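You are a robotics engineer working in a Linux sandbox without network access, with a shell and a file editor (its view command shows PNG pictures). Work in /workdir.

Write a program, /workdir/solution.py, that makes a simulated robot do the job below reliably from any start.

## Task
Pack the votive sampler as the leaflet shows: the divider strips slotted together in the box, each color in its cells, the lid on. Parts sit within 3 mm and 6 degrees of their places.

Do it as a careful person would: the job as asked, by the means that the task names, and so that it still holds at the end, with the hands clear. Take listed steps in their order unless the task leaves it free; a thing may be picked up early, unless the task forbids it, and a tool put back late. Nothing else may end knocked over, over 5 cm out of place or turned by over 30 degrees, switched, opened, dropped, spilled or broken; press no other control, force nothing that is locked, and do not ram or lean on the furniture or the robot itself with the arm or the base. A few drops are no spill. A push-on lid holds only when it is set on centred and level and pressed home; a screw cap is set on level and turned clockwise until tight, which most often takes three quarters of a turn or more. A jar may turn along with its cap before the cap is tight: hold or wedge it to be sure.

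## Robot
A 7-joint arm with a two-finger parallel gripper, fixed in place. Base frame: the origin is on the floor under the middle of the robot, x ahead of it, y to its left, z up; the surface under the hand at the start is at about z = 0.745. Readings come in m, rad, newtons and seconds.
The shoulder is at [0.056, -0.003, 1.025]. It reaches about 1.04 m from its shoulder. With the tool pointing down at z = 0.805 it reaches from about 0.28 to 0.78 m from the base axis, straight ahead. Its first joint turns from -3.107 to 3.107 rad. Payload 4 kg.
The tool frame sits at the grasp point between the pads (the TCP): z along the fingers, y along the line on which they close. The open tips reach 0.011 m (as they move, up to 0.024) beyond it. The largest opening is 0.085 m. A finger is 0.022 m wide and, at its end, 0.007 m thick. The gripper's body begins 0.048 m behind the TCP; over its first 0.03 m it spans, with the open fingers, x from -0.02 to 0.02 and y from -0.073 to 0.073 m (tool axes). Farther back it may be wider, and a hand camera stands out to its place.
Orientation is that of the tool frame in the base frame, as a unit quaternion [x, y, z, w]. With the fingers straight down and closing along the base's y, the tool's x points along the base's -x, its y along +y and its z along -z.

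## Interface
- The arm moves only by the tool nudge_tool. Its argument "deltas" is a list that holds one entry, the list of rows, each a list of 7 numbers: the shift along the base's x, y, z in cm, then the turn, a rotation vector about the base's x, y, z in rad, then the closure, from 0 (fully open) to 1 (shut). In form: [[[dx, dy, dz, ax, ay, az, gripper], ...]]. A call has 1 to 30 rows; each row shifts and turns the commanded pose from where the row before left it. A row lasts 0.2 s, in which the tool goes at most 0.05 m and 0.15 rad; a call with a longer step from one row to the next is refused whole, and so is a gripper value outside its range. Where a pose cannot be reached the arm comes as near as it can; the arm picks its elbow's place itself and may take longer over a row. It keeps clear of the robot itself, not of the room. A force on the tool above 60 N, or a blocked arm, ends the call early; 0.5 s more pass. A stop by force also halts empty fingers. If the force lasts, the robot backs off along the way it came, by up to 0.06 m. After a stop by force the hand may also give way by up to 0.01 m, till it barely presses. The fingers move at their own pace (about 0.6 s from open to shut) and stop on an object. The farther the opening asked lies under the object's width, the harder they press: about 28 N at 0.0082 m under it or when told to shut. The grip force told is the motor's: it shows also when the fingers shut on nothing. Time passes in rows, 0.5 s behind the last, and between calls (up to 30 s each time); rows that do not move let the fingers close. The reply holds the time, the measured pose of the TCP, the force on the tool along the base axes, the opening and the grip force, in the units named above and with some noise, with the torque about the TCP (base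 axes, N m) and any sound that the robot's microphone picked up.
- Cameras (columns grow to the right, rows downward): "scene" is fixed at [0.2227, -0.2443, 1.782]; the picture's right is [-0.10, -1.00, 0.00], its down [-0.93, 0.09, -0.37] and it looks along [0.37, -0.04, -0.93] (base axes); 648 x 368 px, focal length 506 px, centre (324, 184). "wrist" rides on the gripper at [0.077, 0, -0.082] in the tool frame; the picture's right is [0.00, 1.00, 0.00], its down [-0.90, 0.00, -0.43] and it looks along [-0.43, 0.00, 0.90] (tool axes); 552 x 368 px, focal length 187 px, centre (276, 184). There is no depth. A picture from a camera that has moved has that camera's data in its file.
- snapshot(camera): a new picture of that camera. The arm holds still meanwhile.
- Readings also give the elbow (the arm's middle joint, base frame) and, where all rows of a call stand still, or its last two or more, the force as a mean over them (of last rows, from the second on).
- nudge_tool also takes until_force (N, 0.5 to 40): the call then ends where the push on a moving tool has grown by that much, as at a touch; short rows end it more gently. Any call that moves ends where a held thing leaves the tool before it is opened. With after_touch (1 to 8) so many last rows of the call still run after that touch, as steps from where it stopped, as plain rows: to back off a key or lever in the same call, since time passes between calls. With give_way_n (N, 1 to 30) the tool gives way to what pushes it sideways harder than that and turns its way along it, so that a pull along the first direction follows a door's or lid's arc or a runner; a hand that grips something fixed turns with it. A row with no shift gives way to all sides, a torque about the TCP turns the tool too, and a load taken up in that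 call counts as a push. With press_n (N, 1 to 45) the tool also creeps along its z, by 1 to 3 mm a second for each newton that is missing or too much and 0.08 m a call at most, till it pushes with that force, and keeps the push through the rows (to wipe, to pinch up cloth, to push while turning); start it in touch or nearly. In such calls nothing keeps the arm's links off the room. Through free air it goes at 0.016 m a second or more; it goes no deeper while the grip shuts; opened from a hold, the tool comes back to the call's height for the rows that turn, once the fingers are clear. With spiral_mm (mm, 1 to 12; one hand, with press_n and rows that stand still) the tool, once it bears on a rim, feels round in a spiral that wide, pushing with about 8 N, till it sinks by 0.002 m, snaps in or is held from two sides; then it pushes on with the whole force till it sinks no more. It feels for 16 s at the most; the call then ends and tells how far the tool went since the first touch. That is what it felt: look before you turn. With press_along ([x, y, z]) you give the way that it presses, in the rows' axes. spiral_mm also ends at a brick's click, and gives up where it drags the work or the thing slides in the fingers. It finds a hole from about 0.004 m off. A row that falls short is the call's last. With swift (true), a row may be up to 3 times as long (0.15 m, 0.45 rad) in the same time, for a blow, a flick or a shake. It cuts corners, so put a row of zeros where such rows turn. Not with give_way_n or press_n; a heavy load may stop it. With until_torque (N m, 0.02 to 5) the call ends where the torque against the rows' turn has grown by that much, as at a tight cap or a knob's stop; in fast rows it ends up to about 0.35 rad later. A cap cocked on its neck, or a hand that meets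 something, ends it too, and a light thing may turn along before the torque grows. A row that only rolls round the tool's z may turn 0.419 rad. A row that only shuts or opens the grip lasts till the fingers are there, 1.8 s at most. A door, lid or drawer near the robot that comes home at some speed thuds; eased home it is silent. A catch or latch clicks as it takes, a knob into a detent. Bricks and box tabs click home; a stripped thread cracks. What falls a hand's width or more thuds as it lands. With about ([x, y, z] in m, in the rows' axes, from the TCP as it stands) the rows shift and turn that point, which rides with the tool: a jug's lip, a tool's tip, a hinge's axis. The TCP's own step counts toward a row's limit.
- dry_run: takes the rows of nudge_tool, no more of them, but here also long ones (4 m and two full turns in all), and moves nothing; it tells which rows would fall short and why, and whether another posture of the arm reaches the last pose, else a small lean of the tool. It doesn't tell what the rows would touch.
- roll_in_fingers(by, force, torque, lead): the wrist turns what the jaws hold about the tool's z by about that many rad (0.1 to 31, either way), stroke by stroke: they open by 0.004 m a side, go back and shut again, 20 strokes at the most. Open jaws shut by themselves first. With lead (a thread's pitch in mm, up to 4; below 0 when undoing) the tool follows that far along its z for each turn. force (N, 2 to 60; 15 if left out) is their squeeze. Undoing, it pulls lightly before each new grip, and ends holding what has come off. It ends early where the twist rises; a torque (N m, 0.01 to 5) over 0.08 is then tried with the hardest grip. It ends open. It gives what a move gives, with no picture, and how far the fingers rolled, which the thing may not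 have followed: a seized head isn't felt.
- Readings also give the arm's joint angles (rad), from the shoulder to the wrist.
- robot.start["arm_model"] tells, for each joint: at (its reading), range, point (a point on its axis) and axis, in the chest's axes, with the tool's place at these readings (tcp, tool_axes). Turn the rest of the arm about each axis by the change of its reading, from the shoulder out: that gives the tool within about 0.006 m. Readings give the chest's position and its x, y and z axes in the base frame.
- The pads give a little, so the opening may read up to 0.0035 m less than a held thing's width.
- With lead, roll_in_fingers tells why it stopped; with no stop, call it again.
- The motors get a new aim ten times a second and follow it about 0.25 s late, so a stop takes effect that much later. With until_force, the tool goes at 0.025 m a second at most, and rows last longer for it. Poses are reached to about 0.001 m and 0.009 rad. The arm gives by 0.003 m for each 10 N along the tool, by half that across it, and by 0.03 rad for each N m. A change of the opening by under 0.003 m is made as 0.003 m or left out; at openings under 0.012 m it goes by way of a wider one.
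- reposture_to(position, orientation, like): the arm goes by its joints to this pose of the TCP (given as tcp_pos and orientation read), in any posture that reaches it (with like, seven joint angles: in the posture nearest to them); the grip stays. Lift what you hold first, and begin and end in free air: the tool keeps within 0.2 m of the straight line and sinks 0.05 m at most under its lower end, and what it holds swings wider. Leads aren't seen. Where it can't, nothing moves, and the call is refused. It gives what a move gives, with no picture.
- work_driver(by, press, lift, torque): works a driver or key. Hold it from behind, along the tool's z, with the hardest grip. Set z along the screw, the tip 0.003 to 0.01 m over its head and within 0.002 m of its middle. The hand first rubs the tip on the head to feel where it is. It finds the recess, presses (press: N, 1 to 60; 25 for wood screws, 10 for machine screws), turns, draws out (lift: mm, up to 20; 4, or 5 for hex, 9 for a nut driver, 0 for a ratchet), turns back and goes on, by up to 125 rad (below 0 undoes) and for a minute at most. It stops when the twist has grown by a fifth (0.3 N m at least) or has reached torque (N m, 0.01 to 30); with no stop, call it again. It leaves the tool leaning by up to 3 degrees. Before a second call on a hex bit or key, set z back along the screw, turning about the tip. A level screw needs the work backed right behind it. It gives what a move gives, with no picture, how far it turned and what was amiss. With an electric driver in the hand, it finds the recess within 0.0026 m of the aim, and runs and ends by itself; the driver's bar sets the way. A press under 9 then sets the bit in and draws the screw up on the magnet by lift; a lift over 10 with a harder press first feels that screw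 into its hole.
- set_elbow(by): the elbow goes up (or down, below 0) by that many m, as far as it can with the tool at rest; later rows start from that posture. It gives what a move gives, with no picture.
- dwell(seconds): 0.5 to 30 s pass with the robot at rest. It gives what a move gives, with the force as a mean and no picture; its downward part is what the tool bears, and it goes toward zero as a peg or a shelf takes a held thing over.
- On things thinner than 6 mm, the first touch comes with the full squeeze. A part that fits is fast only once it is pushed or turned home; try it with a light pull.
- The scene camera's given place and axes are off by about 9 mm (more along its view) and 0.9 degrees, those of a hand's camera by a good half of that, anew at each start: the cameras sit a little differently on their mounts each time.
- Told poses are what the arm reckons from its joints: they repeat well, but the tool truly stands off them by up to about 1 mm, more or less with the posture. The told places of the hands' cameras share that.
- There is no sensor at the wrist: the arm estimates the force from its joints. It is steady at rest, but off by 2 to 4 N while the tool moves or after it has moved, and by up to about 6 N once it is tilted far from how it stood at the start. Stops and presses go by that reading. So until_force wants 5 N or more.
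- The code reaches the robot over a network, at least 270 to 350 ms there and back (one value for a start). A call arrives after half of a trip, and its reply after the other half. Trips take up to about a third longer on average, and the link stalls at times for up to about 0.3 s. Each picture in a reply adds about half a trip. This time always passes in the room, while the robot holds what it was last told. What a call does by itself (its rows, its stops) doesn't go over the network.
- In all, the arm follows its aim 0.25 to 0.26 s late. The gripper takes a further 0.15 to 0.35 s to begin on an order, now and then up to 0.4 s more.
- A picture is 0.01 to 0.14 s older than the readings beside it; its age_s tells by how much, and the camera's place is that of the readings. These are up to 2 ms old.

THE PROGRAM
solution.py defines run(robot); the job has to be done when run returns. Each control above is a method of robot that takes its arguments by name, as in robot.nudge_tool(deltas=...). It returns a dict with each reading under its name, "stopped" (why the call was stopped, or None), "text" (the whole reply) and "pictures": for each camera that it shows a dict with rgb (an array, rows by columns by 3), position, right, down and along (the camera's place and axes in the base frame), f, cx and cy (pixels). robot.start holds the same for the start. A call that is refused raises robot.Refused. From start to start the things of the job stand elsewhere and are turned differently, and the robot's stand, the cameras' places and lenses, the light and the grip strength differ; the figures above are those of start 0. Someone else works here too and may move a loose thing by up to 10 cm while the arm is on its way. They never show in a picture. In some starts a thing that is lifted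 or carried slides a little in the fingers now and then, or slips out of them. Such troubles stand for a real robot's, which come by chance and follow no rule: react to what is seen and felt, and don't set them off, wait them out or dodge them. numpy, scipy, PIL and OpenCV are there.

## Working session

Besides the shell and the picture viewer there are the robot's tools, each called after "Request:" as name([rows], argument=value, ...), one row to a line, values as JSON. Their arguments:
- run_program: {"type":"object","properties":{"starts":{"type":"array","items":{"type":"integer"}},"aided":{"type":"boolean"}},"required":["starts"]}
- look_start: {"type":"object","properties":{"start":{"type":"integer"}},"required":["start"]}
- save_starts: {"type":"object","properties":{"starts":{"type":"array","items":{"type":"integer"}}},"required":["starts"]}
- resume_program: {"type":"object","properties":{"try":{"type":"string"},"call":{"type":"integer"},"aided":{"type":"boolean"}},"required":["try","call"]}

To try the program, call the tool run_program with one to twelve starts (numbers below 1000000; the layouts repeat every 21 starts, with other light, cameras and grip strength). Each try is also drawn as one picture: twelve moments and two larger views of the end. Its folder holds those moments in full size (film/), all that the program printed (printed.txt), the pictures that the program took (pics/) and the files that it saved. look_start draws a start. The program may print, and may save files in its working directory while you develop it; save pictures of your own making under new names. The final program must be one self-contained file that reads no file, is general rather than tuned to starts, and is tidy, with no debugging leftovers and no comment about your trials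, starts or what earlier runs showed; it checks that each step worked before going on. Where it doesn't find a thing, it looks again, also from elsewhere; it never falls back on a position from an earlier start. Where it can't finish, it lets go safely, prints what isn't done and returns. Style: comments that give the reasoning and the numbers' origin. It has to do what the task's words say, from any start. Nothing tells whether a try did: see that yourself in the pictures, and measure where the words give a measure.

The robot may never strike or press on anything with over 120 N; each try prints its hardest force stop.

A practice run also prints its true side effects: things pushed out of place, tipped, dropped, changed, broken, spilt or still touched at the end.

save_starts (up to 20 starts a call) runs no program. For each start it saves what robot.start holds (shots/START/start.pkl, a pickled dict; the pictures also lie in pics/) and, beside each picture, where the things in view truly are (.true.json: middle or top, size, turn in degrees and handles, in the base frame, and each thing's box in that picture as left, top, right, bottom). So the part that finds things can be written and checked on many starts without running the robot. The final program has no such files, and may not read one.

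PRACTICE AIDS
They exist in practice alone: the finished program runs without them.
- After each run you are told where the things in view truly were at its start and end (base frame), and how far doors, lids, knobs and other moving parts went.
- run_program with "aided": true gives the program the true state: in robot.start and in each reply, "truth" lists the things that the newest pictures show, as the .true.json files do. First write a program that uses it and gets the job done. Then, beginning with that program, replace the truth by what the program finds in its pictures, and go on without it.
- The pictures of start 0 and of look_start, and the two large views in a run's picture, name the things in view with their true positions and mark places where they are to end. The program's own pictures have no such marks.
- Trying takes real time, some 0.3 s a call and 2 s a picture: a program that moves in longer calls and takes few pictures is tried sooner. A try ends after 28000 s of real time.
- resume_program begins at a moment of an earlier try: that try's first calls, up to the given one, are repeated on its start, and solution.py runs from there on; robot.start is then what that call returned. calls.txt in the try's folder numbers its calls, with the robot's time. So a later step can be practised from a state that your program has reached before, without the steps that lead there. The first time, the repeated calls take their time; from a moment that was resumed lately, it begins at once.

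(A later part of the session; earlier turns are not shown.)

View /workdir/pics/a.png

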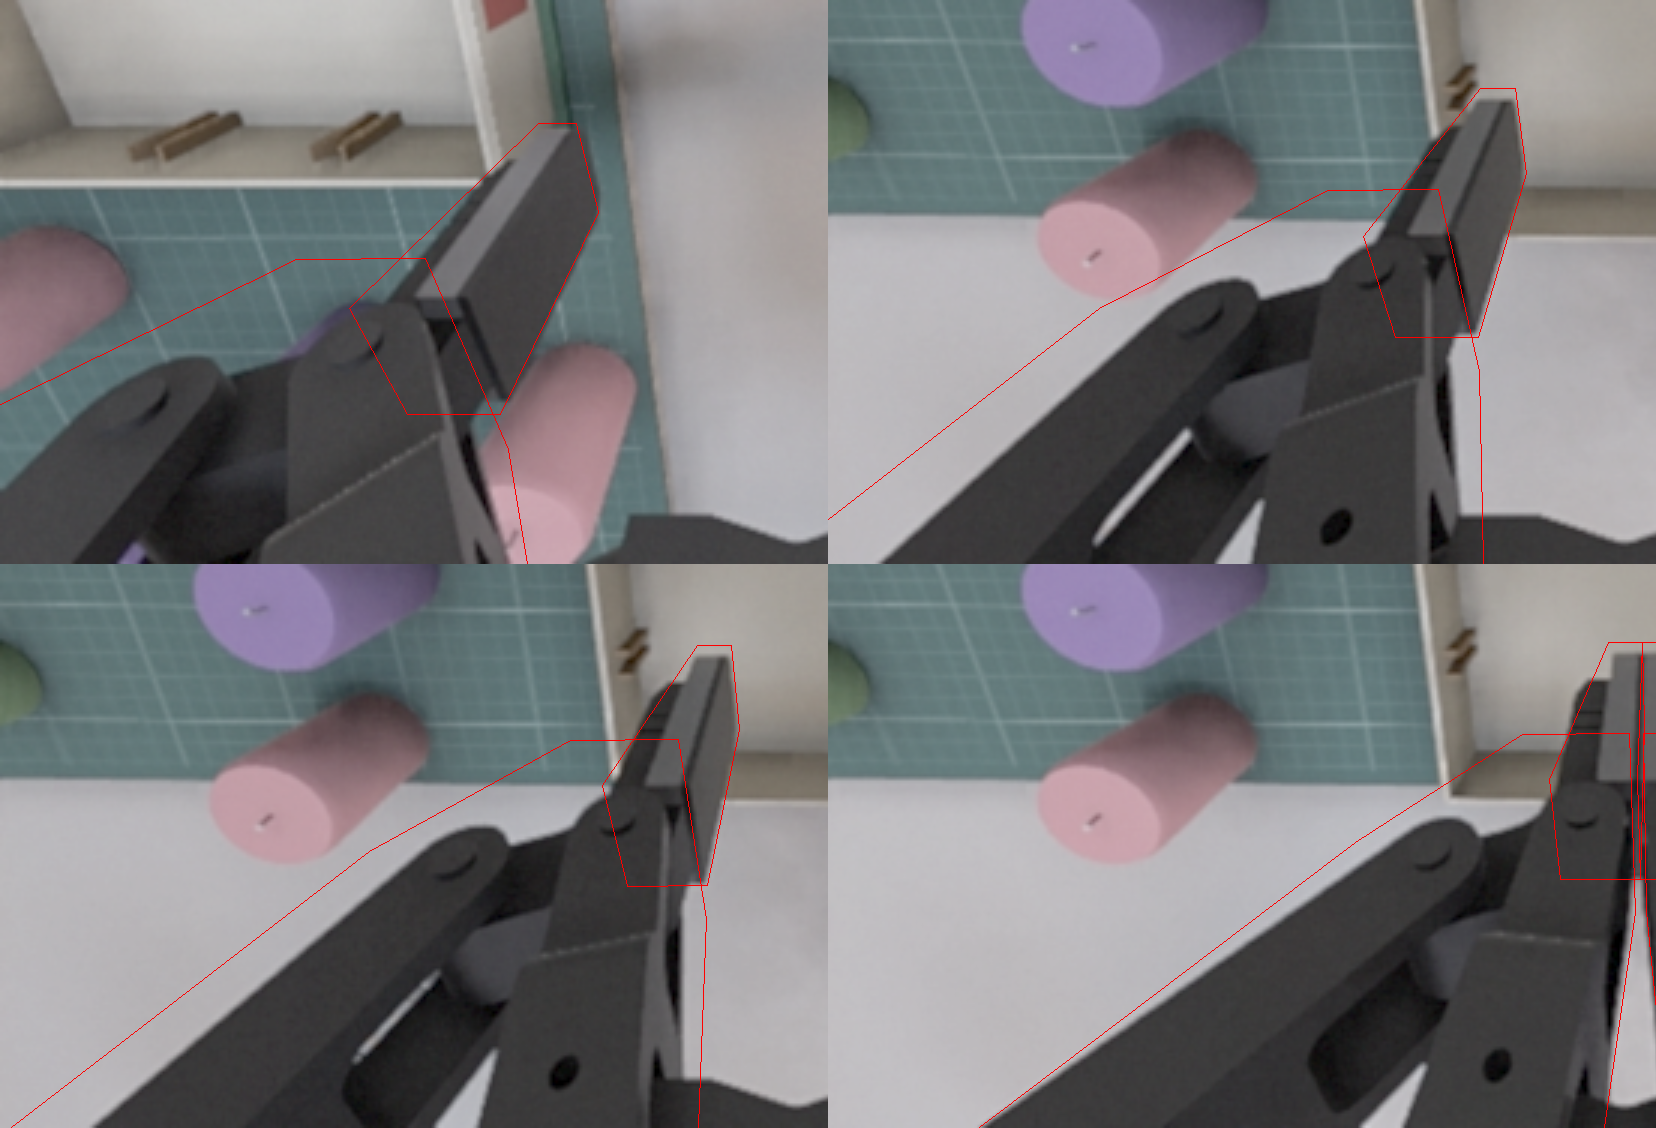

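```bash
cd /workdir; mkdir -p src; cat > src/a_geom.py <<'E'
"""Pack the votive sampler: four divider strips, nine votives, the lid.

Everything is located with the wrist camera, whose seat on the gripper is
calibrated on the box at the outset. Lengths are in metres and angles in
degrees unless a name says otherwise; a pose is a 4 x 4 matrix.
"""
import cv2
import numpy as np
from scipy.ndimage import map_coordinates
from scipy.optimize import least_squares
from scipy.spatial.transform import Rotation

MM = 1e-3
UP = np.array([0.0, 0.0, 1.0])

# The leaflet, for a box whose label faces the robot: the brown strips run
# parallel to the label, the white ones across; then the votives go in row by
# row from the back, each row listed from left to right.
LEAFLET = (("pink", "green", "purple"),
           ("purple", "pink", "green"),
           ("green", "purple", "pink"))

# Sizes of the kit, measured in rectified close-ups. The box's frame lies in the
# middle of its rim, with x away from the robot and z up.
RIM_Z = 0.788                 # only a first guess: the calibration measures it
FLOOR, BOARD, TABLE = -30 * MM, -34 * MM, -43 * MM    # heights under the rim
BOX_IN, BOX_TOP, BOX_OUT = 73.5 * MM, 75 * MM, 76.5 * MM   # half widths: inside, flat of the rim, outside
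RIM_BEVEL = 3.5 * MM          # depth of the chamfer round the outside of the rim
PITCH = 50 * MM               # from cell to cell, and from divider to divider
STRIP_HALF, STRIP_THICK, STRIP_HIGH = 73 * MM, 3 * MM, 28 * MM
R_FOOT, R_TOP, VOTIVE_HIGH, WICK = 18 * MM, 21 * MM, 46 * MM, 4 * MM
LID_HALF, WINDOW_HALF, RIBBON_HALF = 80.5 * MM, 68.5 * MM, 7.2 * MM
LID_HIGH, KNOB_HIGH, KNOB_R = 60 * MM, 20 * MM, 11 * MM

# The arm, from its joint model.
SHOULDER = np.array([0.06, 0.0, 1.025])
UPPER_ARM, FOREARM, WRIST_TO_TCP = 0.421, 0.314, 0.3095
FULL_GAP = 85 * MM
FINGERS_DOWN = np.diag([1.0, -1.0, -1.0])


class Trouble(Exception):
    """The job cannot go on."""


# ---------------------------------------------------------------- geometry

def unit(v):
    return v / np.linalg.norm(v, axis=-1, keepdims=True)


def wrap(angle, period=360.0):
    return (angle + period / 2) % period - period / 2


def pose(p=(0, 0, 0), R=None):
    T = np.eye(4)
    T[:3, 3] = p
    if R is not None:
        T[:3, :3] = R
    return T


def turn(axis, angle):
    return Rotation.from_euler(axis, angle, degrees=True).as_matrix()


def twist(v):
    """The pose made of a shift v[:3] and a rotation vector v[3:] (rad)."""
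    return pose(v[:3], Rotation.from_rotvec(v[3:6]).as_matrix())


def inv(T):
    return pose(-T[:3, :3].T @ T[:3, 3], T[:3, :3].T)


def apply(T, points):
    return np.asarray(points, float) @ T[:3, :3].T + T[:3, 3]


def shifted(T, d):
    return pose(T[:3, 3] + d, T[:3, :3])


def at_height(T, z):
    return shifted(T, (z - T[2, 3]) * UP)


def misfit(A, B):
    """Distance and angle between two poses."""
    angle = Rotation.from_matrix(A[:3, :3].T @ B[:3, :3]).magnitude()
    return np.linalg.norm(A[:3, 3] - B[:3, 3]), np.degrees(angle)


def bearing(v):
    return np.degrees(np.arctan2(v[1], v[0]))


def lean(axis):
    """Angle of a direction from the vertical."""
    return np.degrees(np.arccos(np.clip(axis[2], -1, 1)))


def hand(heading, tilt=0.0, roll=0.0):
    """Tool axes with the camera's side toward `heading`; `tilt` swings the
    fingertips from straight down toward that side, about the closing line."""
    return turn("ZYX", [heading, -tilt, roll]) @ FINGERS_DOWN


def hand_angles(T):
    """The inverse of hand(). The last joint's stop lies where the camera faces
    the robot, so the heading is counted from the direction away from it."""
    heading, pitch, roll = Rotation.from_matrix(T[:3, :3] @ FINGERS_DOWN).as_euler("ZYX", degrees=True)
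    outward = bearing(T[:3, 3] - SHOULDER)
    return np.array([outward + wrap(heading - outward), -pitch, roll])


def reachable(T):
    """Whether the arm takes this pose, elbow up, well inside its joint ranges."""
    arm = T[:3, 3] - WRIST_TO_TCP * T[:3, 2] - SHOULDER
    d = np.linalg.norm(arm)
    # Folded, the arm spans 0.25 m; stretched, 0.735 m.
    if not 0.30 < d < 0.715 or np.hypot(*arm[:2]) < 0.25:
        return False
    along = (UPPER_ARM ** 2 - FOREARM ** 2 + d * d) / (2 * d)
    elbow = along * arm / d + np.sqrt(UPPER_ARM ** 2 - along ** 2) * unit(UP - arm[2] * arm / d ** 2)
    bend = np.degrees(np.arccos(np.clip(unit(arm - elbow) @ T[:3, 2], -1, 1)))
    return bend < 105 and abs(hand_angles(T)[0] - bearing(T[:3, 3] - SHOULDER)) < 140


def tip_reach(gap):
    """How far the fingertips stand beyond the TCP; they swing on 57 mm links."""
    return 24 * MM - 57 * MM * (1 - np.sqrt(1 - ((gap / 2 - 5 * MM) / (57 * MM)) ** 2))


def gripper_parts(gap):
    """Fingers and linkages as prisms in the tool frame: (half width in x, outline in y, z)."""
    a, tip = gap / 2, tip_reach(gap)
    knuckle = tip - 37.5 * MM
    finger = [(a, tip), (a + 7 * MM, tip), (a + 14 * MM, knuckle), (a, knuckle)]
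    linkage = [(a + MM, knuckle), (a + 15 * MM, knuckle), (a + 31 * MM, tip - 55 * MM),
               (62 * MM + a / 4, -78 * MM), (5 * MM, -78 * MM)]
    return [(width, np.array(outline) * [side, 1])
            for side in (1, -1) for width, outline in ((11 * MM, finger), (18 * MM, linkage))]

E
cat > src/b_arm.py <<'E'

# --------------------------------------------------------------------- arm

class Arm:
    """Absolute moves on top of the robot's relative rows."""

    def __init__(self, robot):
        self.robot = robot
        self.closure = 0.0
        self.mount = np.eye(4)      # the camera's true seat, seen from its told one
        self.read(robot.start)
        self.aim = self.tcp         # the pose last commanded

    def read(self, reply):
        self.reply = reply
        self.tcp = pose(reply["tcp_pos"], Rotation.from_quat(reply["orientation"]).as_matrix())
        self.gap = reply["finger_gap"]

    def rows(self, waypoints, speed):
        """Rows through the waypoints, turning the way that the last joint allows."""
        rows, last = [], self.aim
        for goal in waypoints:
            p0, a0 = last[:3, 3], hand_angles(last)
            dp, da = goal[:3, 3] - p0, hand_angles(goal) - a0
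            # A row lasts 0.2 s and may turn by 0.15 rad, that is 8.6 degrees.
            n = int(np.ceil(max(np.linalg.norm(dp) / (0.2 * speed), np.abs(da).sum() / 8, 1e-3)))
            for k in range(1, n + 1):
                step = pose(p0 + dp * k / n, hand(*(a0 + da * k / n)))
                spin = Rotation.from_matrix(step[:3, :3] @ last[:3, :3].T).as_rotvec()
                rows.append([*map(float, dp * 100 / n), *map(float, spin), self.closure])
                last = step
        return rows

    def move(self, *waypoints, speed=0.2, touch=None):
        """Go through the waypoints; with `touch` (N), stop at such a push.
        Tells whether the last one was reached."""
        rows = self.rows(waypoints, speed)
        options = {"until_force": touch} if touch else {}
        for k in range(0, len(rows), 30):
            self.read(self.robot.nudge_tool(deltas=[rows[k:k + 30]], **options))
            if self.reply["stopped"]:
                break
        off, turned = misfit(self.tcp, waypoints[-1])
        arrived = not self.reply["stopped"] and off < 4 * MM and turned < 2
        self.aim = waypoints[-1] if arrived else self.tcp
        return arrived

    def settle(self, goal):
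        """Go to a pose in free air and trim away what the joints' friction leaves."""
        aim = goal
        for _ in range(4):
            if not self.move(aim, speed=0.1):
                return False
            off, turned = misfit(self.tcp, goal)
            if off < 0.5 * MM and turned < 0.35:
                break
            error = inv(self.tcp) @ goal
            spin = Rotation.from_matrix(error[:3, :3]).as_rotvec()
            aim = aim @ twist(0.6 * np.r_[error[:3, 3], spin])
        return True

    def grip(self, gap):
        """Drive the fingers to an opening (0 shuts them hard); tells where they stopped."""
        self.closure = float(np.clip(1 - gap / FULL_GAP, 0, 1))
        self.read(self.robot.nudge_tool(deltas=[[[0, 0, 0, 0, 0, 0, self.closure]] * 2]))
        return self.gap

    def unwind(self, goal):
        """Go to a pose high over the table in the posture with the elbow up and the wrist centred."""
        like = [np.radians(bearing(goal[:3, 3] - SHOULDER)), 0.3, 0.0, 1.6, 0.0, 0.8, 0.0]
        try:
            self.read(self.robot.reposture_to(
                position=goal[:3, 3].tolist(), like=[float(q) for q in like],
                orientation=Rotation.from_matrix(goal[:3, :3]).as_quat().tolist()))
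            self.aim = self.tcp
        except self.robot.Refused:
            pass                    # plain rows get there too, with the elbow less upright
        return self.move(goal)

    def look(self):
        return View(self.robot.snapshot(camera="wrist")["pictures"]["wrist"], self.tcp, self.gap, self.mount)

E
cat > dev_collect.py <<'E'
import pickle
class View:
    def __init__(s,pic,tcp,gap,mount): s.pic,s.tcp,s.gap=pic,tcp,gap
def run(robot):
    a=Arm(robot);L=[]
    def truth():
        t=robot.snapshot(camera='scene')['truth'];return t
    def snap(tag):
        r=robot.snapshot(camera='wrist');c=dict(r['pictures']['wrist']);c.update(tag=tag,tcp=a.tcp,gap=a.gap,truth=r['truth']);L.append(c);return r['truth']
    def go(*w,**k):
        ok=a.move(*w,**k);print(ok,np.round(w[-1][:3,3],3),np.round(hand_angles(w[-1])),np.round(misfit(a.tcp,w[-1]),4),a.reply['joint angles'])
    a.grip(0)
    print(a.unwind(pose([0.5,-0.1,1.02],hand(0,25))),a.reply['joint angles'],a.reply['time'])
    T=snap('survey')
    b=max((x['centre'] for x in T if 'brown' in x['name']),key=lambda c:c[1]);B=np.array([b[0]-0.035,b[1]+0.118,0])
    for y in (-0.3,0.25):
        go(pose(B+[-0.06,y,0.97],hand(0,25)));T=T+snap('survey')
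    a.grip(0.085)
    for h,t in ((0,25),(100,25),(100,0),(0,0),(-100,0),(-100,25)):
        R=hand(h,t);cam=B+[0,0,0.93]+(R[:,0]*[1,1,0])*(0.03 if t==0 else -0.03)
        go(pose(cam-R@[0.077,0,-0.0814],R));snap('box')
    a.grip(0.02)
    go(pose(B+[0.035,-0.17,0.85],hand(0,20)));snap('strips')
    go(pose(B+[0.035,-0.118,0.825],hand(0,12)));snap('strips')
    a.grip(0.06)
    seen=[]
    for x in T:
        if 'lid' in x['name'] and not seen:
            seen.append(np.array(x['centre']));az=bearing(seen[0]-SHOULDER)
            go(at_height(a.tcp,0.93))
            for d,t,z in((0.06,35,0.93),(0.0,38,0.88)):
                R=hand(az,t);go(pose(np.r_[seen[0][:2],z]-d*unit(R[:,0]*[1,1,0]),R));snap('lid')
    go(pose(B+[0,0,0.92],hand(0,20)))
    for x in sorted(T,key=lambda x:x['centre'][1]):
        c=np.array(x['centre'])
        if 'votive' not in x['name'] or any(np.linalg.norm(c-s)<.02 for s in seen):continue
        seen.append(c);az=bearing(c-SHOULDER)
        for back,side,z in ((0.05,0,0.95),(0.0,0.05,0.93))[:2 if x['tilt'] or len(seen)%3==0 else 1]:
            for t in (25,35,45,15,5):
                R=hand(az,t);G=pose(np.r_[c[:2],z]-back*unit(R[:,0]*[1,1,0])+side*R[:,1]-R@[0.077,0,-0.0814],R)
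                if reachable(G):break
            go(G);snap('votive')
    pickle.dump(L,open('log.pkl','wb'))
E
cat src/a_geom.py src/b_arm.py dev_collect.py > solution.py
```

```text
(no output)
```

Request:
run_program(starts=[1,5,9,13,16,7], aided=true)

```text
start 1: the program ran to its end; ended at 96 s after 59 calls; force stops 0; side effects: none; picture: runs/005_start1/film.png
truly, at the start (base frame, m): brown divider strip middle [0.615, -0.228, 0.768], turned 0.0 degrees; white divider strip middle [0.615, -0.261, 0.768], turned 0.0 degrees; brown divider strip middle [0.615, -0.294, 0.768], turned 0.0 degrees; white divider strip middle [0.615, -0.327, 0.768], turned 0.0 degrees; pink votive middle [0.428, 0.227, 0.765], turned -95.0 degrees; pink votive middle [0.723, -0.044, 0.779], turned -109.0 degrees; pink votive middle [0.552, 0.22, 0.779], turned -25.0 degrees; green votive middle [0.438, -0.053, 0.77], turned -100.0 degrees; green votive middle [0.706, -0.133, 0.779], turned -8.0 degrees; green votive middle [0.709, 0.195, 0.779], turned 6.0 degrees; purple votive middle [0.461, 0.07, 0.77], turned -76.0 degrees; purple votive middle [0.573, 0.016, 0.779], turned -104.0 degrees; purple votive middle [0.69, 0.1, 0.779], turned -90.0 degrees; window lid middle [0.61, -0.499, 0.794], turned 127.0 degrees; sampler box middle [0.58, -0.11, 0.771], turned -90.0 degrees; sampler packing board middle [0.625, -0.11, 0.754], turned -90.0 degrees
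truly, at the end (base frame, m): brown divider strip middle [0.615, -0.228, 0.768], turned 0.0 degrees; white divider strip middle [0.615, -0.261, 0.768], turned 0.0 degrees; brown divider strip middle [0.615, -0.294, 0.768], turned 0.0 degrees; white divider strip middle [0.615, -0.327, 0.768], turned 0.0 degrees; pink votive middle [0.428, 0.227, 0.765], turned -95.0 degrees; pink votive middle [0.723, -0.044, 0.779], turned -109.0 degrees; pink votive middle [0.552, 0.22, 0.779], turned -25.0 degrees; green votive middle [0.438, -0.053, 0.77], turned -100.0 degrees; green votive middle [0.706, -0.133, 0.779], turned -8.0 degrees; green votive middle [0.709, 0.195, 0.779], turned 6.0 degrees; purple votive middle [0.461, 0.07, 0.77], turned -76.0 degrees; purple votive middle [0.573, 0.016, 0.779], turned -104.0 degrees; purple votive middle [0.69, 0.1, 0.779], turned -90.0 degrees; window lid middle [0.61, -0.499, 0.794], turned 127.0 degrees; sampler box middle [0.58, -0.11, 0.771], turned -90.0 degrees; sampler packing board middle [0.625, -0.11, 0.754], turned -90.0 degrees
[100.  -0.   0.] [0.0007 0.452 ] [-0.796, 1.023, -1.073, 1.386, 0.909, 1.255, 1.401]
True [ 0.533 -0.11   0.849] [-0. -0.  0.] [0.0017 0.3438] [-0.663, 0.766, -0.731, 1.634, 0.597, 0.979, -0.276]
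True [ 0.588 -0.064  0.849] [-100.   -0.    0.] [0.0024 0.375 ] [-0.274, 0.742, -0.264, 1.466, 0.209, 0.963, -1.787]
True [ 0.591 -0.048  0.824] [-100.   25.    0.] [0.0015 0.4729] [0.145, 0.855, 0.002, 1.398, 0.469, 1.089, -2.159]
True [ 0.615 -0.28   0.85 ] [ 0. 20.  0.] [0.0025 0.2319] [-1.011, 0.916, -0.852, 1.491, 0.749, 0.73, -0.014]
True [ 0.615 -0.228  0.825] [-0. 12.  0.] [0.0032 0.4177] [-0.852, 0.934, -0.798, 1.461, 0.759, 0.846, -0.131]
True [ 0.614 -0.225  0.93 ] [-0. 12. -0.] [0.0026 0.1259] [-0.876, 0.808, -0.887, 1.34, 0.639, 1.07, -0.04]
True [ 0.566 -0.459  0.93 ] [-42.  35.  -0.] [0.0023 0.4556] [-1.033, 0.689, -0.497, 1.545, 0.785, 0.45, -0.639]
True [ 0.61  -0.499  0.88 ] [-42.  38.   0.] [0.0028 0.5854] [-0.944, 0.846, -0.384, 1.412, 0.845, 0.353, -0.682]
True [ 0.58 -0.11  0.92] [-0. 20.  0.] [0.002  0.2319] [-0.846, 0.621, -0.904, 1.775, 0.71, 0.695, -0.372]
True [ 0.622 -0.116  0.844] [-12.  25.   0.] [0.002  0.2783] [-0.538, 0.689, -0.51, 1.817, 0.934, 0.398, -0.822]
True [ 0.32  -0.036  0.862] [-8.  5. -0.] [0.002  0.3495] [-0.916, 0.3, -0.937, 2.407, 0.531, 0.525, -0.585]
True [ 0.362 -0.093  0.842] [-8.  5. -0.] [0.0035 0.2414] [-0.939, 0.457, -0.826, 2.285, 0.672, 0.548, -0.539]
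True [ 0.638 -0.038  0.844] [-4. 25.  0.] [0.0026 0.2853] [-0.41, 0.703, -0.531, 1.805, 0.97, 0.412, -0.852]
True [0.488 0.013 0.844] [ 2. 25. -0.] [0.0019 0.3744] [0.113, 0.408, 0.094, 2.309, 1.304, -0.031, -1.319]
True [0.343 0.049 0.862] [10.  5.  0.] [0.0021 0.2846] [-0.583, 0.372, -0.953, 2.335, 0.611, 0.578, -0.663]
True [0.401 0.009 0.842] [10.  5.  0.] [0.0017 0.1106] [-0.609, 0.515, -0.838, 2.208, 0.707, 0.597, -0.565]
True [0.606 0.087 0.844] [ 9. 25.  0.] [0.0031 0.3293] [-0.182, 0.658, -0.506, 1.892, 1.009, 0.367, -0.915]
True [0.627 0.17  0.844] [17. 25.  0.] [0.0031 0.5533] [-0.072, 0.742, -0.583, 1.752, 1.0, 0.468, -0.864]
True [0.474 0.185 0.844] [24. 25.  0.] [0.0023 0.4654] [0.201, 0.469, -0.297, 2.217, 1.328, 0.148, -1.316]
True [0.54  0.16  0.824] [24. 25.  0.] [0.0025 0.4654] [-0.002, 0.614, -0.41, 2.063, 1.227, 0.192, -1.054]
True [0.326 0.164 0.862] [32.  5.  0.] [0.0022 0.4858] [-0.185, 0.438, -0.969, 2.265, 0.677, 0.634, -0.726]
True [0.409 0.156 0.831] [32. 15.  0.] [0.0029 0.3975] [-0.147, 0.518, -0.714, 2.264, 1.007, 0.361, -0.843]

start 5: the program ran to its end; ended at 87 s after 57 calls; force stops 0; side effects: none; picture: runs/005_start5/film.png
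truly, at the start (base frame, m): brown divider strip middle [0.615, -0.228, 0.768], turned 0.0 degrees; white divider strip middle [0.615, -0.261, 0.768], turned 0.0 degrees; brown divider strip middle [0.615, -0.294, 0.768], turned 0.0 degrees; white divider strip middle [0.615, -0.327, 0.768], turned 0.0 degrees; pink votive middle [0.607, 0.261, 0.779], turned 83.0 degrees; pink votive middle [0.67, 0.017, 0.779], turned -86.0 degrees; pink votive middle [0.521, 0.188, 0.779], turned -112.0 degrees; green votive middle [0.462, 0.111, 0.773], turned -28.0 degrees; green votive middle [0.604, 0.037, 0.779], turned -8.0 degrees; green votive middle [0.762, 0.235, 0.779], turned -121.0 degrees; purple votive middle [0.548, 0.113, 0.779], turned -98.0 degrees; purple votive middle [0.705, -0.045, 0.779], turned -176.0 degrees; purple votive middle [0.712, 0.098, 0.779], turned 71.0 degrees; window lid middle [0.546, -0.487, 0.794], turned -115.0 degrees; sampler box middle [0.58, -0.11, 0.771], turned -90.0 degrees; sampler packing board middle [0.625, -0.11, 0.754], turned -90.0 degrees
truly, at the end (base frame, m): brown divider strip middle [0.615, -0.228, 0.768], turned 0.0 degrees; white divider strip middle [0.615, -0.261, 0.768], turned 0.0 degrees; brown divider strip middle [0.615, -0.294, 0.768], turned 0.0 degrees; white divider strip middle [0.615, -0.327, 0.768], turned 0.0 degrees; pink votive middle [0.607, 0.261, 0.779], turned 83.0 degrees; pink votive middle [0.67, 0.017, 0.779], turned -86.0 degrees; pink votive middle [0.521, 0.188, 0.779], turned -112.0 degrees; green votive middle [0.462, 0.111, 0.773], turned -28.0 degrees; green votive middle [0.604, 0.037, 0.779], turned -8.0 degrees; green votive middle [0.762, 0.235, 0.779], turned -121.0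 degrees; purple votive middle [0.548, 0.113, 0.779], turned -98.0 degrees; purple votive middle [0.705, -0.045, 0.779], turned -176.0 degrees; purple votive middle [0.712, 0.098, 0.779], turned 71.0 degrees; window lid middle [0.546, -0.487, 0.794], turned -115.0 degrees; sampler box middle [0.58, -0.11, 0.771], turned -90.0 degrees; sampler packing board middle [0.625, -0.11, 0.754], turned -90.0 degrees
-0.172  0.824] [100.  25.   0.] [0.0011 0.538 ] [-0.901, 1.283, -1.19, 1.047, 0.686, 1.466, 1.749]
True [ 0.588 -0.156  0.849] [100.  -0.   0.] [0.0007 0.585 ] [-0.792, 1.023, -1.073, 1.386, 0.913, 1.257, 1.395]
True [ 0.533 -0.11   0.849] [-0. -0.  0.] [0.0018 0.3438] [-0.658, 0.764, -0.723, 1.634, 0.59, 0.976, -0.272]
True [ 0.588 -0.064  0.849] [-100.   -0.    0.] [0.0016 0.3444] [-0.272, 0.742, -0.26, 1.468, 0.209, 0.963, -1.787]
True [ 0.591 -0.048  0.824] [-100.   25.    0.] [0.0015 0.228 ] [0.143, 0.853, 0.0, 1.4, 0.468, 1.087, -2.152]
True [ 0.615 -0.28   0.85 ] [ 0. 20.  0.] [0.0023 0.3189] [-1.005, 0.913, -0.848, 1.487, 0.749, 0.733, -0.016]
True [ 0.615 -0.228  0.825] [-0. 12.  0.] [0.003 0.313] [-0.848, 0.935, -0.794, 1.452, 0.752, 0.855, -0.122]
True [ 0.615 -0.225  0.93 ] [-0. 12. -0.] [0.0019 0.    ] [-0.873, 0.812, -0.887, 1.33, 0.639, 1.077, -0.037]
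True [ 0.504 -0.445  0.93 ] [-45.  35.  -0.] [0.0028 0.3044] [-1.072, 0.571, -0.429, 1.742, 0.771, 0.337, -0.681]
True [ 0.546 -0.487  0.88 ] [-45.  38.   0.] [0.0027 0.4516] [-0.929, 0.726, -0.236, 1.637, 0.885, 0.197, -0.806]
True [ 0.58 -0.11  0.92] [-0. 20.  0.] [0.0032 0.2496] [-0.836, 0.621, -0.895, 1.768, 0.703, 0.702, -0.361]
True [ 0.62  -0.039  0.844] [-4. 25. -0.] [0.002  0.3349] [-0.422, 0.675, -0.531, 1.862, 1.0, 0.393, -0.895]
True [0.585 0.015 0.844] [ 2. 25.  0.] [0.0026 0.3843] [-0.298, 0.602, -0.471, 1.986, 1.063, 0.311, -0.995]
True [ 0.636 -0.034  0.824] [ 2. 25.  0.] [0.0035 0.3   ] [-0.438, 0.747, -0.553, 1.82, 1.031, 0.372, -0.806]
True [0.519 0.031 0.844] [ 4. 25.  0.] [0.0033 0.3282] [-0.152, 0.476, -0.298, 2.196, 1.23, 0.155, -1.216]
True [0.628 0.085 0.844] [ 9. 25.  0.] [0.0025 0.3662] [-0.209, 0.7, -0.552, 1.822, 1.005, 0.417, -0.89]
True [0.347 0.079 0.862] [15.  5. -0.] [0.0014 0.3378] [-0.482, 0.394, -0.953, 2.306, 0.623, 0.6, -0.674]
True [0.424 0.049 0.831] [15. 15.  0.] [0.0025 0.2282] [-0.405, 0.475, -0.66, 2.309, 0.983, 0.312, -0.819]
True [0.465 0.094 0.844] [13. 25.  0.] [0.0027 0.3827] [0.382, 0.394, 0.183, 2.342, 1.218, -0.07, -1.234]
True [0.425 0.149 0.851] [22. 15.  0.] [0.0026 0.2572] [-0.131, 0.464, -0.691, 2.201, 0.833, 0.429, -0.822]
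True [0.681 0.208 0.844] [19. 25.  0.] [0.0018 0.4418] [-0.026, 0.86, -0.628, 1.51, 0.909, 0.597, -0.689]
True [0.744 0.176 0.824] [19. 25.  0.] [0.0019 0.3671] [-0.086, 0.993, -0.661, 1.307, 0.873, 0.656, -0.503]
True [0.53  0.224 0.844] [26. 25.  0.] [0.0019 0.4369] [0.115, 0.6, -0.471, 1.995, 1.065, 0.307, -0.998]

start 9: the program ran to its end; ended at 98 s after 59 calls; force stops 0; side effects: none; picture: runs/005_start9/film.png
truly, at the start (base frame, m): brown divider strip middle [0.615, -0.228, 0.768], turned 0.0 degrees; white divider strip middle [0.615, -0.261, 0.768], turned 0.0 degrees; brown divider strip middle [0.615, -0.294, 0.768], turned 0.0 degrees; white divider strip middle [0.615, -0.327, 0.768], turned 0.0 degrees; pink votive middle [0.5, 0.076, 0.779], turned 23.0 degrees; pink votive middle [0.736, -0.031, 0.779], turned -39.0 degrees; pink votive middle [0.629, 0.268, 0.779], turned -45.0 degrees; green votive middle [0.434, 0.186, 0.765], turned -87.0 degrees; green votive middle [0.702, -0.164, 0.779], turned -102.0 degrees; green votive middle [0.81, 0.18, 0.765], turned 90.0 degrees; purple votive middle [0.411, -0.104, 0.77], turned -145.0 degrees; purple votive middle [0.713, 0.109, 0.779], turned 80.0 degrees; purple votive middle [0.623, 0.104, 0.779], turned 3.0 degrees; window lid middle [0.582, -0.503, 0.794], turned -5.0 degrees; sampler box middle [0.58, -0.11, 0.771], turned -90.0 degrees
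truly, at the end (base frame, m): brown divider strip middle [0.615, -0.228, 0.768], turned 0.0 degrees; white divider strip middle [0.615, -0.261, 0.768], turned 0.0 degrees; brown divider strip middle [0.615, -0.294, 0.768], turned 0.0 degrees; white divider strip middle [0.615, -0.327, 0.768], turned 0.0 degrees; pink votive middle [0.5, 0.076, 0.779], turned 23.0 degrees; pink votive middle [0.736, -0.031, 0.779], turned -39.0 degrees; pink votive middle [0.629, 0.268, 0.779], turned -45.0 degrees; green votive middle [0.434, 0.186, 0.765], turned -87.0 degrees; green votive middle [0.702, -0.164, 0.779], turned -102.0 degrees; green votive middle [0.81, 0.18, 0.765], turned 90.0 degrees; purple votive middle [0.411, -0.104, 0.77], turned -145.0 degrees; purple votive middle [0.713, 0.109, 0.779], turned 80.0 degrees; purple votive middle [0.623, 0.104, 0.779], turned 3.0 degrees; window lid middle [0.582, -0.503, 0.794], turned -5.0 degrees; sampler box middle [0.58, -0.11, 0.771], turned -90.0 degrees; sampler packing board middle [0.625, -0.11, 0.754], turned -90.0 degrees
.849] [100.  -0.   0.] [0.0016 0.5737] [-0.798, 1.028, -1.079, 1.384, 0.908, 1.26, 1.401]
True [ 0.533 -0.11   0.849] [-0. -0.  0.] [0.0014 0.3438] [-0.661, 0.759, -0.719, 1.642, 0.586, 0.963, -0.269]
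True [ 0.588 -0.064  0.849] [-100.   -0.    0.] [0.0023 0.2138] [-0.274, 0.742, -0.267, 1.471, 0.22, 0.96, -1.801]
True [ 0.591 -0.048  0.824] [-100.   25.    0.] [0.0022 0.3412] [0.141, 0.85, -0.007, 1.405, 0.478, 1.086, -2.166]
True [ 0.615 -0.28   0.85 ] [ 0. 20.  0.] [0.0025 0.3999] [-1.016, 0.918, -0.862, 1.497, 0.77, 0.728, -0.03]
True [ 0.615 -0.228  0.825] [-0. 12.  0.] [0.0019 0.5414] [-0.85, 0.93, -0.787, 1.463, 0.752, 0.84, -0.126]
True [ 0.614 -0.226  0.93 ] [-0. 12. -0.] [0.002  0.1981] [-0.881, 0.808, -0.89, 1.347, 0.642, 1.059, -0.042]
True [ 0.539 -0.461  0.93 ] [-44.  35.  -0.] [0.0032 0.4528] [-1.075, 0.651, -0.49, 1.621, 0.803, 0.4, -0.668]
True [ 0.582 -0.503  0.88 ] [-44.  38.   0.] [0.0017 0.2862] [-0.965, 0.805, -0.346, 1.492, 0.874, 0.295, -0.735]
True [ 0.58 -0.11  0.92] [-0. 20.  0.] [0.0026 0.2199] [-0.85, 0.62, -0.909, 1.777, 0.714, 0.695, -0.375]
True [ 0.619 -0.143  0.844] [-14.  25.   0.] [0.0022 0.2301] [-0.579, 0.688, -0.501, 1.815, 0.93, 0.393, -0.819]
True [ 0.296 -0.07   0.862] [-17.   5.   0.] [0.0032 0.3499] [-1.108, 0.257, -0.963, 2.452, 0.483, 0.497, -0.545]
True [ 0.33  -0.132  0.842] [-17.   5.   0.] [0.0011 0.2663] [-1.101, 0.424, -0.801, 2.323, 0.632, 0.513, -0.489]
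True [ 0.651 -0.027  0.844] [-3. 25.  0.] [0.0023 0.2706] [-0.405, 0.73, -0.564, 1.761, 0.965, 0.45, -0.831]
True [0.382 0.056 0.862] [10.  5.  0.] [0.0027 0.4353] [-0.538, 0.449, -0.93, 2.225, 0.649, 0.641, -0.682]
True [0.539 0.088 0.844] [10. 25. -0.] [0.0026 0.2878] [-0.115, 0.531, -0.412, 2.117, 1.211, 0.23, -1.173]
True [0.597 0.048 0.824] [10. 25. -0.] [0.0029 0.3012] [-0.278, 0.675, -0.496, 1.958, 1.136, 0.276, -0.937]
True [0.629 0.095 0.844] [ 9. 25. -0.] [0.003  0.1923] [-0.22, 0.714, -0.595, 1.819, 1.051, 0.44, -0.92]
True [0.727 0.16  0.844] [13. 25. -0.] [0.0029 0.2478] [-0.119, 0.93, -0.691, 1.391, 0.93, 0.675, -0.654]
True [0.787 0.123 0.824] [13. 25. -0.] [0.003 0.292] [-0.171, 1.073, -0.749, 1.171, 0.922, 0.749, -0.475]
True [0.327 0.133 0.862] [26.  5.  0.] [0.0029 0.4106] [-0.342, 0.424, -1.035, 2.307, 0.684, 0.625, -0.745]
True [0.409 0.117 0.831] [26. 15. -0.] [0.0029 0.4817] [-0.258, 0.492, -0.723, 2.307, 1.023, 0.346, -0.862]
True [0.552 0.232 0.844] [25. 25.  0.] [0.0036 0.2484] [0.026, 0.668, -0.614, 1.927, 1.15, 0.407, -1.042]

start 13: the program ran to its end; ended at 105 s after 59 calls; force stops 0; side effects: none; picture: runs/005_start13/film.png
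truly, at the start (base frame, m): brown divider strip middle [0.665, -0.278, 0.768], turned 0.0 degrees; white divider strip middle [0.665, -0.311, 0.768], turned 0.0 degrees; brown divider strip middle [0.665, -0.344, 0.768], turned 0.0 degrees; white divider strip middle [0.665, -0.377, 0.768], turned 0.0 degrees; pink votive middle [0.661, 0.123, 0.779], turned -54.0 degrees; pink votive middle [0.665, 0.05, 0.779], turned -90.0 degrees; pink votive middle [0.438, 0.163, 0.77], turned -141.0 degrees; green votive middle [0.479, 0.05, 0.765], turned 82.0 degrees; green votive middle [0.787, -0.085, 0.779], turned -90.0 degrees; green votive middle [0.702, 0.219, 0.779], turned 105.0 degrees; purple votive middle [0.47, -0.156, 0.77], turned 12.0 degrees; purple votive middle [0.789, -0.176, 0.779], turned 132.0 degrees; purple votive middle [0.791, 0.035, 0.779], turned 103.0 degrees; window lid middle [0.637, -0.579, 0.794], turned 45.0 degrees; sampler box middle [0.63, -0.16, 0.771], turned -90.0 degrees
truly, at the end (base frame, m): brown divider strip middle [0.665, -0.278, 0.768], turned 0.0 degrees; white divider strip middle [0.665, -0.311, 0.768], turned 0.0 degrees; brown divider strip middle [0.665, -0.344, 0.768], turned 0.0 degrees; white divider strip middle [0.665, -0.377, 0.768], turned 0.0 degrees; pink votive middle [0.661, 0.123, 0.779], turned -54.0 degrees; pink votive middle [0.665, 0.05, 0.779], turned -90.0 degrees; pink votive middle [0.438, 0.163, 0.77], turned -141.0 degrees; green votive middle [0.479, 0.05, 0.765], turned 82.0 degrees; green votive middle [0.787, -0.085, 0.779], turned -90.0 degrees; green votive middle [0.702, 0.219, 0.779], turned 105.0 degrees; purple votive middle [0.47, -0.156, 0.77], turned 12.0 degrees; purple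 votive middle [0.789, -0.176, 0.779], turned 132.0 degrees; purple votive middle [0.791, 0.035, 0.779], turned 103.0 degrees; window lid middle [0.637, -0.579, 0.794], turned 45.0 degrees; sampler box middle [0.63, -0.16, 0.771], turned -90.0 degrees; sampler packing board middle [0.675, -0.16, 0.754], turned -90.0 degrees
.  -0.   0.] [0.0012 0.4657] [-0.686, 1.038, -0.841, 1.098, 0.733, 1.281, 1.674]
True [ 0.583 -0.16   0.849] [-0. -0.  0.] [0.0022 0.3438] [-0.541, 0.798, -0.449, 1.407, 0.377, 1.019, 0.016]
True [ 0.638 -0.114  0.849] [-100.   -0.    0.] [0.0019 0.8608] [-0.194, 0.838, 0.003, 1.223, -0.003, 1.086, -1.536]
True [ 0.641 -0.098  0.824] [-100.   25.    0.] [0.0016 0.3393] [0.162, 0.946, 0.229, 1.201, 0.272, 1.115, -1.892]
True [ 0.665 -0.33   0.85 ] [-0. 20.  0.] [0.002  0.4389] [-0.887, 0.977, -0.668, 1.194, 0.503, 0.817, 0.265]
True [ 0.665 -0.278  0.825] [-0. 12.  0.] [0.0029 0.599 ] [-0.738, 0.99, -0.59, 1.169, 0.511, 0.92, 0.157]
True [ 0.664 -0.276  0.93 ] [ 0. 12. -0.] [0.0026 0.4861] [-0.742, 0.883, -0.653, 1.04, 0.466, 1.148, 0.202]
True [ 0.595 -0.537  0.93 ] [-45.  35.   0.] [0.0029 0.5778] [-0.944, 0.81, -0.319, 1.243, 0.466, 0.536, -0.323]
True [ 0.637 -0.579  0.88 ] [-45.  38.   0.] [0.0035 0.5141] [-0.918, 0.986, -0.312, 1.072, 0.527, 0.485, -0.344]
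True [ 0.63 -0.16  0.92] [ 0. 20.  0.] [0.0014 0.6386] [-0.745, 0.672, -0.688, 1.564, 0.503, 0.724, -0.075]
True [ 0.706 -0.156  0.844] [-14.  25.  -0.] [0.002  0.3402] [-0.456, 0.812, -0.382, 1.494, 0.602, 0.492, -0.466]
True [ 0.358 -0.113  0.862] [-21.   5.   0.] [0.0024 0.5623] [-0.806, 0.323, -0.548, 2.262, 0.347, 0.534, -0.36]
True [ 0.402 -0.184  0.831] [-21.  15.   0.] [0.0027 0.4192] [-0.799, 0.44, -0.36, 2.257, 0.524, 0.241, -0.363]
True [ 0.702 -0.075  0.844] [-7. 25. -0.] [0.002  0.3804] [-0.337, 0.778, -0.372, 1.56, 0.604, 0.461, -0.482]
True [0.706 0.031 0.844] [ 3. 25. -0.] [0.0023 0.6145] [-0.173, 0.777, -0.374, 1.566, 0.62, 0.456, -0.494]
True [0.58  0.043 0.844] [ 5. 25.  0.] [0.0023 0.3139] [-0.065, 0.559, -0.208, 2.007, 0.668, 0.185, -0.637]
True [ 0.634 -0.003  0.824] [ 5. 25.  0.] [0.0029 0.3139] [-0.251, 0.693, -0.337, 1.841, 0.723, 0.253, -0.548]
True [0.36  0.036 0.862] [7. 5. 0.] [0.0024 0.3895] [-0.414, 0.319, -0.658, 2.3, 0.415, 0.531, -0.443]
True [ 0.432 -0.006  0.831] [ 7. 15.  0.] [0.0027 0.3724] [-0.374, 0.433, -0.419, 2.299, 0.648, 0.232, -0.482]
True [0.577 0.106 0.844] [12. 25. -0.] [0.002  0.6048] [0.023, 0.572, -0.257, 1.983, 0.73, 0.218, -0.686]
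True [0.328 0.116 0.862] [23.  5. -0.] [0.0023 0.5648] [-0.169, 0.316, -0.71, 2.321, 0.442, 0.534, -0.471]
True [0.409 0.096 0.831] [23. 15.  0.] [0.003  0.4298] [-0.112, 0.422, -0.438, 2.33, 0.707, 0.213, -0.532]
True [0.621 0.191 0.844] [19. 25.  0.] [0.0021 0.5544] [0.094, 0.689, -0.365, 1.759, 0.717, 0.361, -0.623]

start 16: the program ran to its end; ended at 100 s after 57 calls; force stops 0; side effects: none; picture: runs/005_start16/film.png
truly, at the start (base frame, m): brown divider strip middle [0.665, -0.278, 0.768], turned 0.0 degrees; white divider strip middle [0.665, -0.311, 0.768], turned 0.0 degrees; brown divider strip middle [0.665, -0.344, 0.768], turned 0.0 degrees; white divider strip middle [0.665, -0.377, 0.768], turned 0.0 degrees; pink votive middle [0.552, -0.298, 0.779], turned -83.0 degrees; pink votive middle [0.754, -0.015, 0.779], turned 61.0 degrees; pink votive middle [0.638, 0.217, 0.779], turned 109.0 degrees; green votive middle [0.429, -0.104, 0.77], turned -163.0 degrees; green votive middle [0.746, -0.1, 0.779], turned 177.0 degrees; green votive middle [0.863, 0.179, 0.765], turned -99.0 degrees; purple votive middle [0.561, 0.037, 0.779], turned 124.0 degrees; purple votive middle [0.665, -0.025, 0.779], turned -90.0 degrees; purple votive middle [0.682, 0.048, 0.779], turned -72.0 degrees; window lid middle [0.675, -0.572, 0.794], turned 109.0 degrees
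truly, at the end (base frame, m): brown divider strip middle [0.665, -0.278, 0.768], turned 0.0 degrees; white divider strip middle [0.665, -0.311, 0.768], turned 0.0 degrees; brown divider strip middle [0.665, -0.344, 0.768], turned 0.0 degrees; white divider strip middle [0.665, -0.377, 0.768], turned 0.0 degrees; pink votive middle [0.552, -0.298, 0.779], turned -83.0 degrees; pink votive middle [0.754, -0.015, 0.779], turned 61.0 degrees; pink votive middle [0.638, 0.217, 0.779], turned 109.0 degrees; green votive middle [0.429, -0.104, 0.77], turned -163.0 degrees; green votive middle [0.746, -0.1, 0.779], turned 177.0 degrees; green votive middle [0.863, 0.179, 0.765], turned -99.0 degrees; purple votive middle [0.561, 0.037, 0.779], turned 124.0 degrees; purple votive middle [0.665, -0.025, 0.779], turned -90.0 degrees; purple votive middle [0.682, 0.048, 0.779], turned -72.0 degrees; window lid middle [0.675, -0.572, 0.794], turned 109.0 degrees; sampler box middle [0.63, -0.16, 0.771], turned -90.0 degrees; sampler packing board middle [0.675, -0.16, 0.754], turned -90.0 degrees
[0.0008 0.1774] [-0.717, 1.323, -0.932, 0.576, 0.504, 1.653, 2.012]
True [ 0.638 -0.206  0.849] [100.  -0.   0.] [0.0004 0.3219] [-0.681, 1.042, -0.834, 1.086, 0.726, 1.288, 1.681]
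True [ 0.583 -0.16   0.849] [-0. -0.  0.] [0.0014 0.1985] [-0.543, 0.799, -0.449, 1.405, 0.375, 1.023, 0.017]
True [ 0.638 -0.114  0.849] [-100.   -0.    0.] [0.0014 0.381 ] [-0.192, 0.834, 0.007, 1.229, -0.009, 1.077, -1.539]
True [ 0.641 -0.098  0.824] [-100.   25.    0.] [0.0016 0.3784] [0.162, 0.942, 0.229, 1.208, 0.274, 1.108, -1.894]
True [ 0.665 -0.33   0.85 ] [-0. 20.  0.] [0.0023 0.3999] [-0.895, 0.981, -0.677, 1.192, 0.499, 0.822, 0.265]
True [ 0.665 -0.278  0.825] [-0. 12.  0.] [0.002 0.368] [-0.742, 0.993, -0.595, 1.164, 0.511, 0.925, 0.161]
True [ 0.663 -0.276  0.93 ] [ 0. 12. -0.] [0.0027 0.    ] [-0.744, 0.885, -0.653, 1.038, 0.463, 1.15, 0.195]
True [ 0.631 -0.531  0.93 ] [-43.  35.   0.] [0.0026 0.2114] [-0.913, 0.866, -0.353, 1.134, 0.469, 0.592, -0.302]
True [ 0.675 -0.572  0.88 ] [-43.  38.   0.] [0.0029 0.2866] [-0.869, 1.042, -0.318, 0.944, 0.485, 0.545, -0.284]
True [ 0.63 -0.16  0.92] [ 0. 20.  0.] [0.0024 0.138 ] [-0.731, 0.668, -0.667, 1.559, 0.478, 0.726, -0.068]
True [ 0.479 -0.254  0.844] [-31.  25.   0.] [0.0029 0.1625] [-0.641, 0.501, -0.126, 2.117, 0.557, 0.106, -0.541]
True [ 0.314 -0.072  0.862] [-16.   5.  -0.] [0.0025 0.415 ] [-0.819, 0.234, -0.642, 2.409, 0.332, 0.48, -0.367]
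True [ 0.348 -0.133  0.842] [-16.   5.  -0.] [0.0035 0.2524] [-0.869, 0.384, -0.541, 2.286, 0.426, 0.471, -0.281]
True [ 0.662 -0.088  0.844] [-8. 25.  0.] [0.0035 0.2851] [-0.358, 0.707, -0.339, 1.705, 0.62, 0.38, -0.532]
True [ 0.58  -0.021  0.844] [-2. 25.  0.] [0.0033 0.2486] [-0.194, 0.552, -0.213, 2.018, 0.672, 0.178, -0.644]
True [ 0.669 -0.013  0.844] [-1. 25.  0.] [0.0038 0.3323] [-0.255, 0.712, -0.367, 1.707, 0.66, 0.382, -0.564]
True [ 0.718 -0.064  0.824] [-1. 25.  0.] [0.0034 0.3754] [-0.361, 0.852, -0.431, 1.513, 0.641, 0.456, -0.408]
True [0.476 0.031 0.844] [ 4. 25.  0.] [0.0029 0.095 ] [0.143, 0.396, 0.08, 2.346, 0.66, -0.049, -0.668]
True [0.597 0.041 0.844] [ 4. 25.  0.] [0.0032 0.1918] [-0.108, 0.59, -0.269, 1.95, 0.716, 0.234, -0.679]
True [0.78  0.16  0.844] [13. 25.  0.] [0.0025 0.2532] [0.007, 0.974, -0.468, 1.162, 0.609, 0.684, -0.38]
False [0.839 0.122 0.824] [13. 25.  0.] [0.0045 0.2625] [-0.03, 1.127, -0.506, 0.883, 0.578, 0.796, -0.208]
True [0.558 0.187 0.844] [21. 25.  0.] [0.0018 0.3025] [0.171, 0.576, -0.255, 1.977, 0.709, 0.209, -0.667]

start 7: the program ran to its end; ended at 94 s after 57 calls; force stops 0; side effects: none; picture: runs/005_start7/film.png
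truly, at the start (base frame, m): brown divider strip middle [0.615, -0.328, 0.768], turned 0.0 degrees; white divider strip middle [0.615, -0.361, 0.768], turned 0.0 degrees; brown divider strip middle [0.615, -0.394, 0.768], turned 0.0 degrees; white divider strip middle [0.615, -0.427, 0.768], turned 0.0 degrees; pink votive middle [0.54, -0.075, 0.779], turned -90.0 degrees; pink votive middle [0.737, -0.085, 0.779], turned -32.0 degrees; pink votive middle [0.378, -0.072, 0.77], turned -126.0 degrees; green votive middle [0.506, 0.131, 0.779], turned 92.0 degrees; green votive middle [0.711, -0.254, 0.779], turned -23.0 degrees; green votive middle [0.653, 0.162, 0.779], turned -163.0 degrees; purple votive middle [0.422, -0.199, 0.77], turned 4.0 degrees; purple votive middle [0.633, -0.078, 0.779], turned 77.0 degrees; purple votive middle [0.654, 0.004, 0.779], turned -113.0 degrees; window lid middle [0.593, -0.571, 0.794], turned 104.0 degrees; sampler box middle [0.58, -0.21, 0.771], turned -90.0 degrees
truly, at the end (base frame, m): brown divider strip middle [0.615, -0.328, 0.768], turned 0.0 degrees; white divider strip middle [0.615, -0.361, 0.768], turned 0.0 degrees; brown divider strip middle [0.615, -0.394, 0.768], turned 0.0 degrees; white divider strip middle [0.615, -0.427, 0.768], turned 0.0 degrees; pink votive middle [0.54, -0.075, 0.779], turned -90.0 degrees; pink votive middle [0.737, -0.085, 0.779], turned -32.0 degrees; green votive middle [0.506, 0.131, 0.779], turned 92.0 degrees; green votive middle [0.711, -0.254, 0.779], turned -23.0 degrees; green votive middle [0.653, 0.162, 0.779], turned -163.0 degrees; purple votive middle [0.422, -0.199, 0.77], turned 4.0 degrees; purple votive middle [0.633, -0.078, 0.779], turned 77.0 degrees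; purple votive middle [0.654, 0.004, 0.779], turned -113.0 degrees; window lid middle [0.593, -0.571, 0.794], turned 104.0 degrees; sampler box middle [0.58, -0.21, 0.771], turned -90.0 degrees; sampler packing board middle [0.625, -0.21, 0.754], turned -90.0 degrees; wick tab carton middle [0.92, 0.27, 0.772], turned -84.0 degrees
 0.] [0.0011 0.1208] [-0.864, 1.279, -0.92, 0.716, 0.496, 1.614, 2.077]
True [ 0.588 -0.256  0.849] [100.  -0.   0.] [0.0017 0.3896] [-0.834, 0.986, -0.841, 1.222, 0.716, 1.225, 1.742]
True [ 0.533 -0.21   0.849] [-0. -0.  0.] [0.0012 0.2807] [-0.674, 0.735, -0.431, 1.529, 0.353, 0.949, 0.134]
True [ 0.588 -0.164  0.849] [-100.   -0.    0.] [0.0025 0.2302] [-0.284, 0.757, 0.023, 1.395, -0.014, 0.993, -1.436]
True [ 0.591 -0.148  0.824] [-100.   25.    0.] [0.0022 0.3412] [0.134, 0.846, 0.3, 1.44, 0.264, 0.942, -1.84]
True [ 0.615 -0.38   0.85 ] [-0. 20.  0.] [0.0027 0.2587] [-1.033, 0.969, -0.707, 1.239, 0.489, 0.82, 0.368]
True [ 0.615 -0.328  0.825] [ 0. 12.  0.] [0.003  0.3681] [-0.895, 0.969, -0.646, 1.253, 0.538, 0.895, 0.23]
True [ 0.614 -0.326  0.93 ] [ 0. 12. -0.] [0.0037 0.3429] [-0.897, 0.841, -0.686, 1.141, 0.456, 1.108, 0.279]
True [ 0.552 -0.527  0.93 ] [-47.  35.   0.] [0.0032 0.1309] [-0.995, 0.726, -0.309, 1.407, 0.476, 0.45, -0.363]
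True [ 0.593 -0.571  0.88 ] [-47.  38.   0.] [0.0032 0.2353] [-0.946, 0.894, -0.25, 1.262, 0.501, 0.365, -0.375]
True [ 0.58 -0.21  0.92] [-0. 20.  0.] [0.0019 0.2319] [-0.944, 0.637, -0.759, 1.655, 0.482, 0.702, 0.04]
True [ 0.631 -0.223  0.844] [-21.  25.   0.] [0.0023 0.297 ] [-0.586, 0.712, -0.34, 1.695, 0.627, 0.379, -0.536]
True [ 0.317 -0.141  0.862] [-29.   5.   0.] [0.0035 0.4835] [-0.965, 0.269, -0.559, 2.335, 0.319, 0.504, -0.349]
True [ 0.351 -0.217  0.831] [-29.  15.   0.] [0.0031 0.1988] [-0.944, 0.394, -0.34, 2.337, 0.52, 0.19, -0.356]
True [ 0.652 -0.074  0.844] [-7. 25. -0.] [0.0035 0.2865] [-0.312, 0.679, -0.297, 1.751, 0.599, 0.347, -0.534]
True [ 0.548 -0.066  0.844] [-8. 25.  0.] [0.0034 0.4038] [-0.222, 0.499, -0.127, 2.107, 0.637, 0.12, -0.628]
True [ 0.438 -0.059  0.851] [-9. 15.  0.] [0.0039 0.5143] [-0.476, 0.37, -0.41, 2.258, 0.536, 0.311, -0.543]
True [ 0.497 -0.119  0.824] [-9. 25.  0.] [0.0031 0.2132] [-0.372, 0.501, -0.084, 2.244, 0.71, -0.042, -0.562]
False [ 0.261 -0.046  0.862] [-13.   5.   0.] [0.0165 1.5014] [-1.073, 0.182, -0.949, 2.529, 0.396, 0.422, -0.438]
True [0.569 0.003 0.844] [ 0. 25. -0.] [0.0014 0.3461] [-0.283, 0.565, -0.394, 2.04, 1.021, 0.241, -0.96]
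True [0.407 0.102 0.851] [16. 15.  0.] [0.0008 0.4524] [-0.26, 0.4, -0.689, 2.311, 0.864, 0.36, -0.86]
True [0.486 0.073 0.824] [16. 25.  0.] [0.0004 0.3244] [0.267, 0.48, 0.206, 2.314, 1.143, -0.192, -0.993]
True [0.571 0.139 0.844] [15. 25.  0.] [0.0009 0.1097] [-0.068, 0.613, -0.475, 1.974, 1.059, 0.307, -0.981]
```

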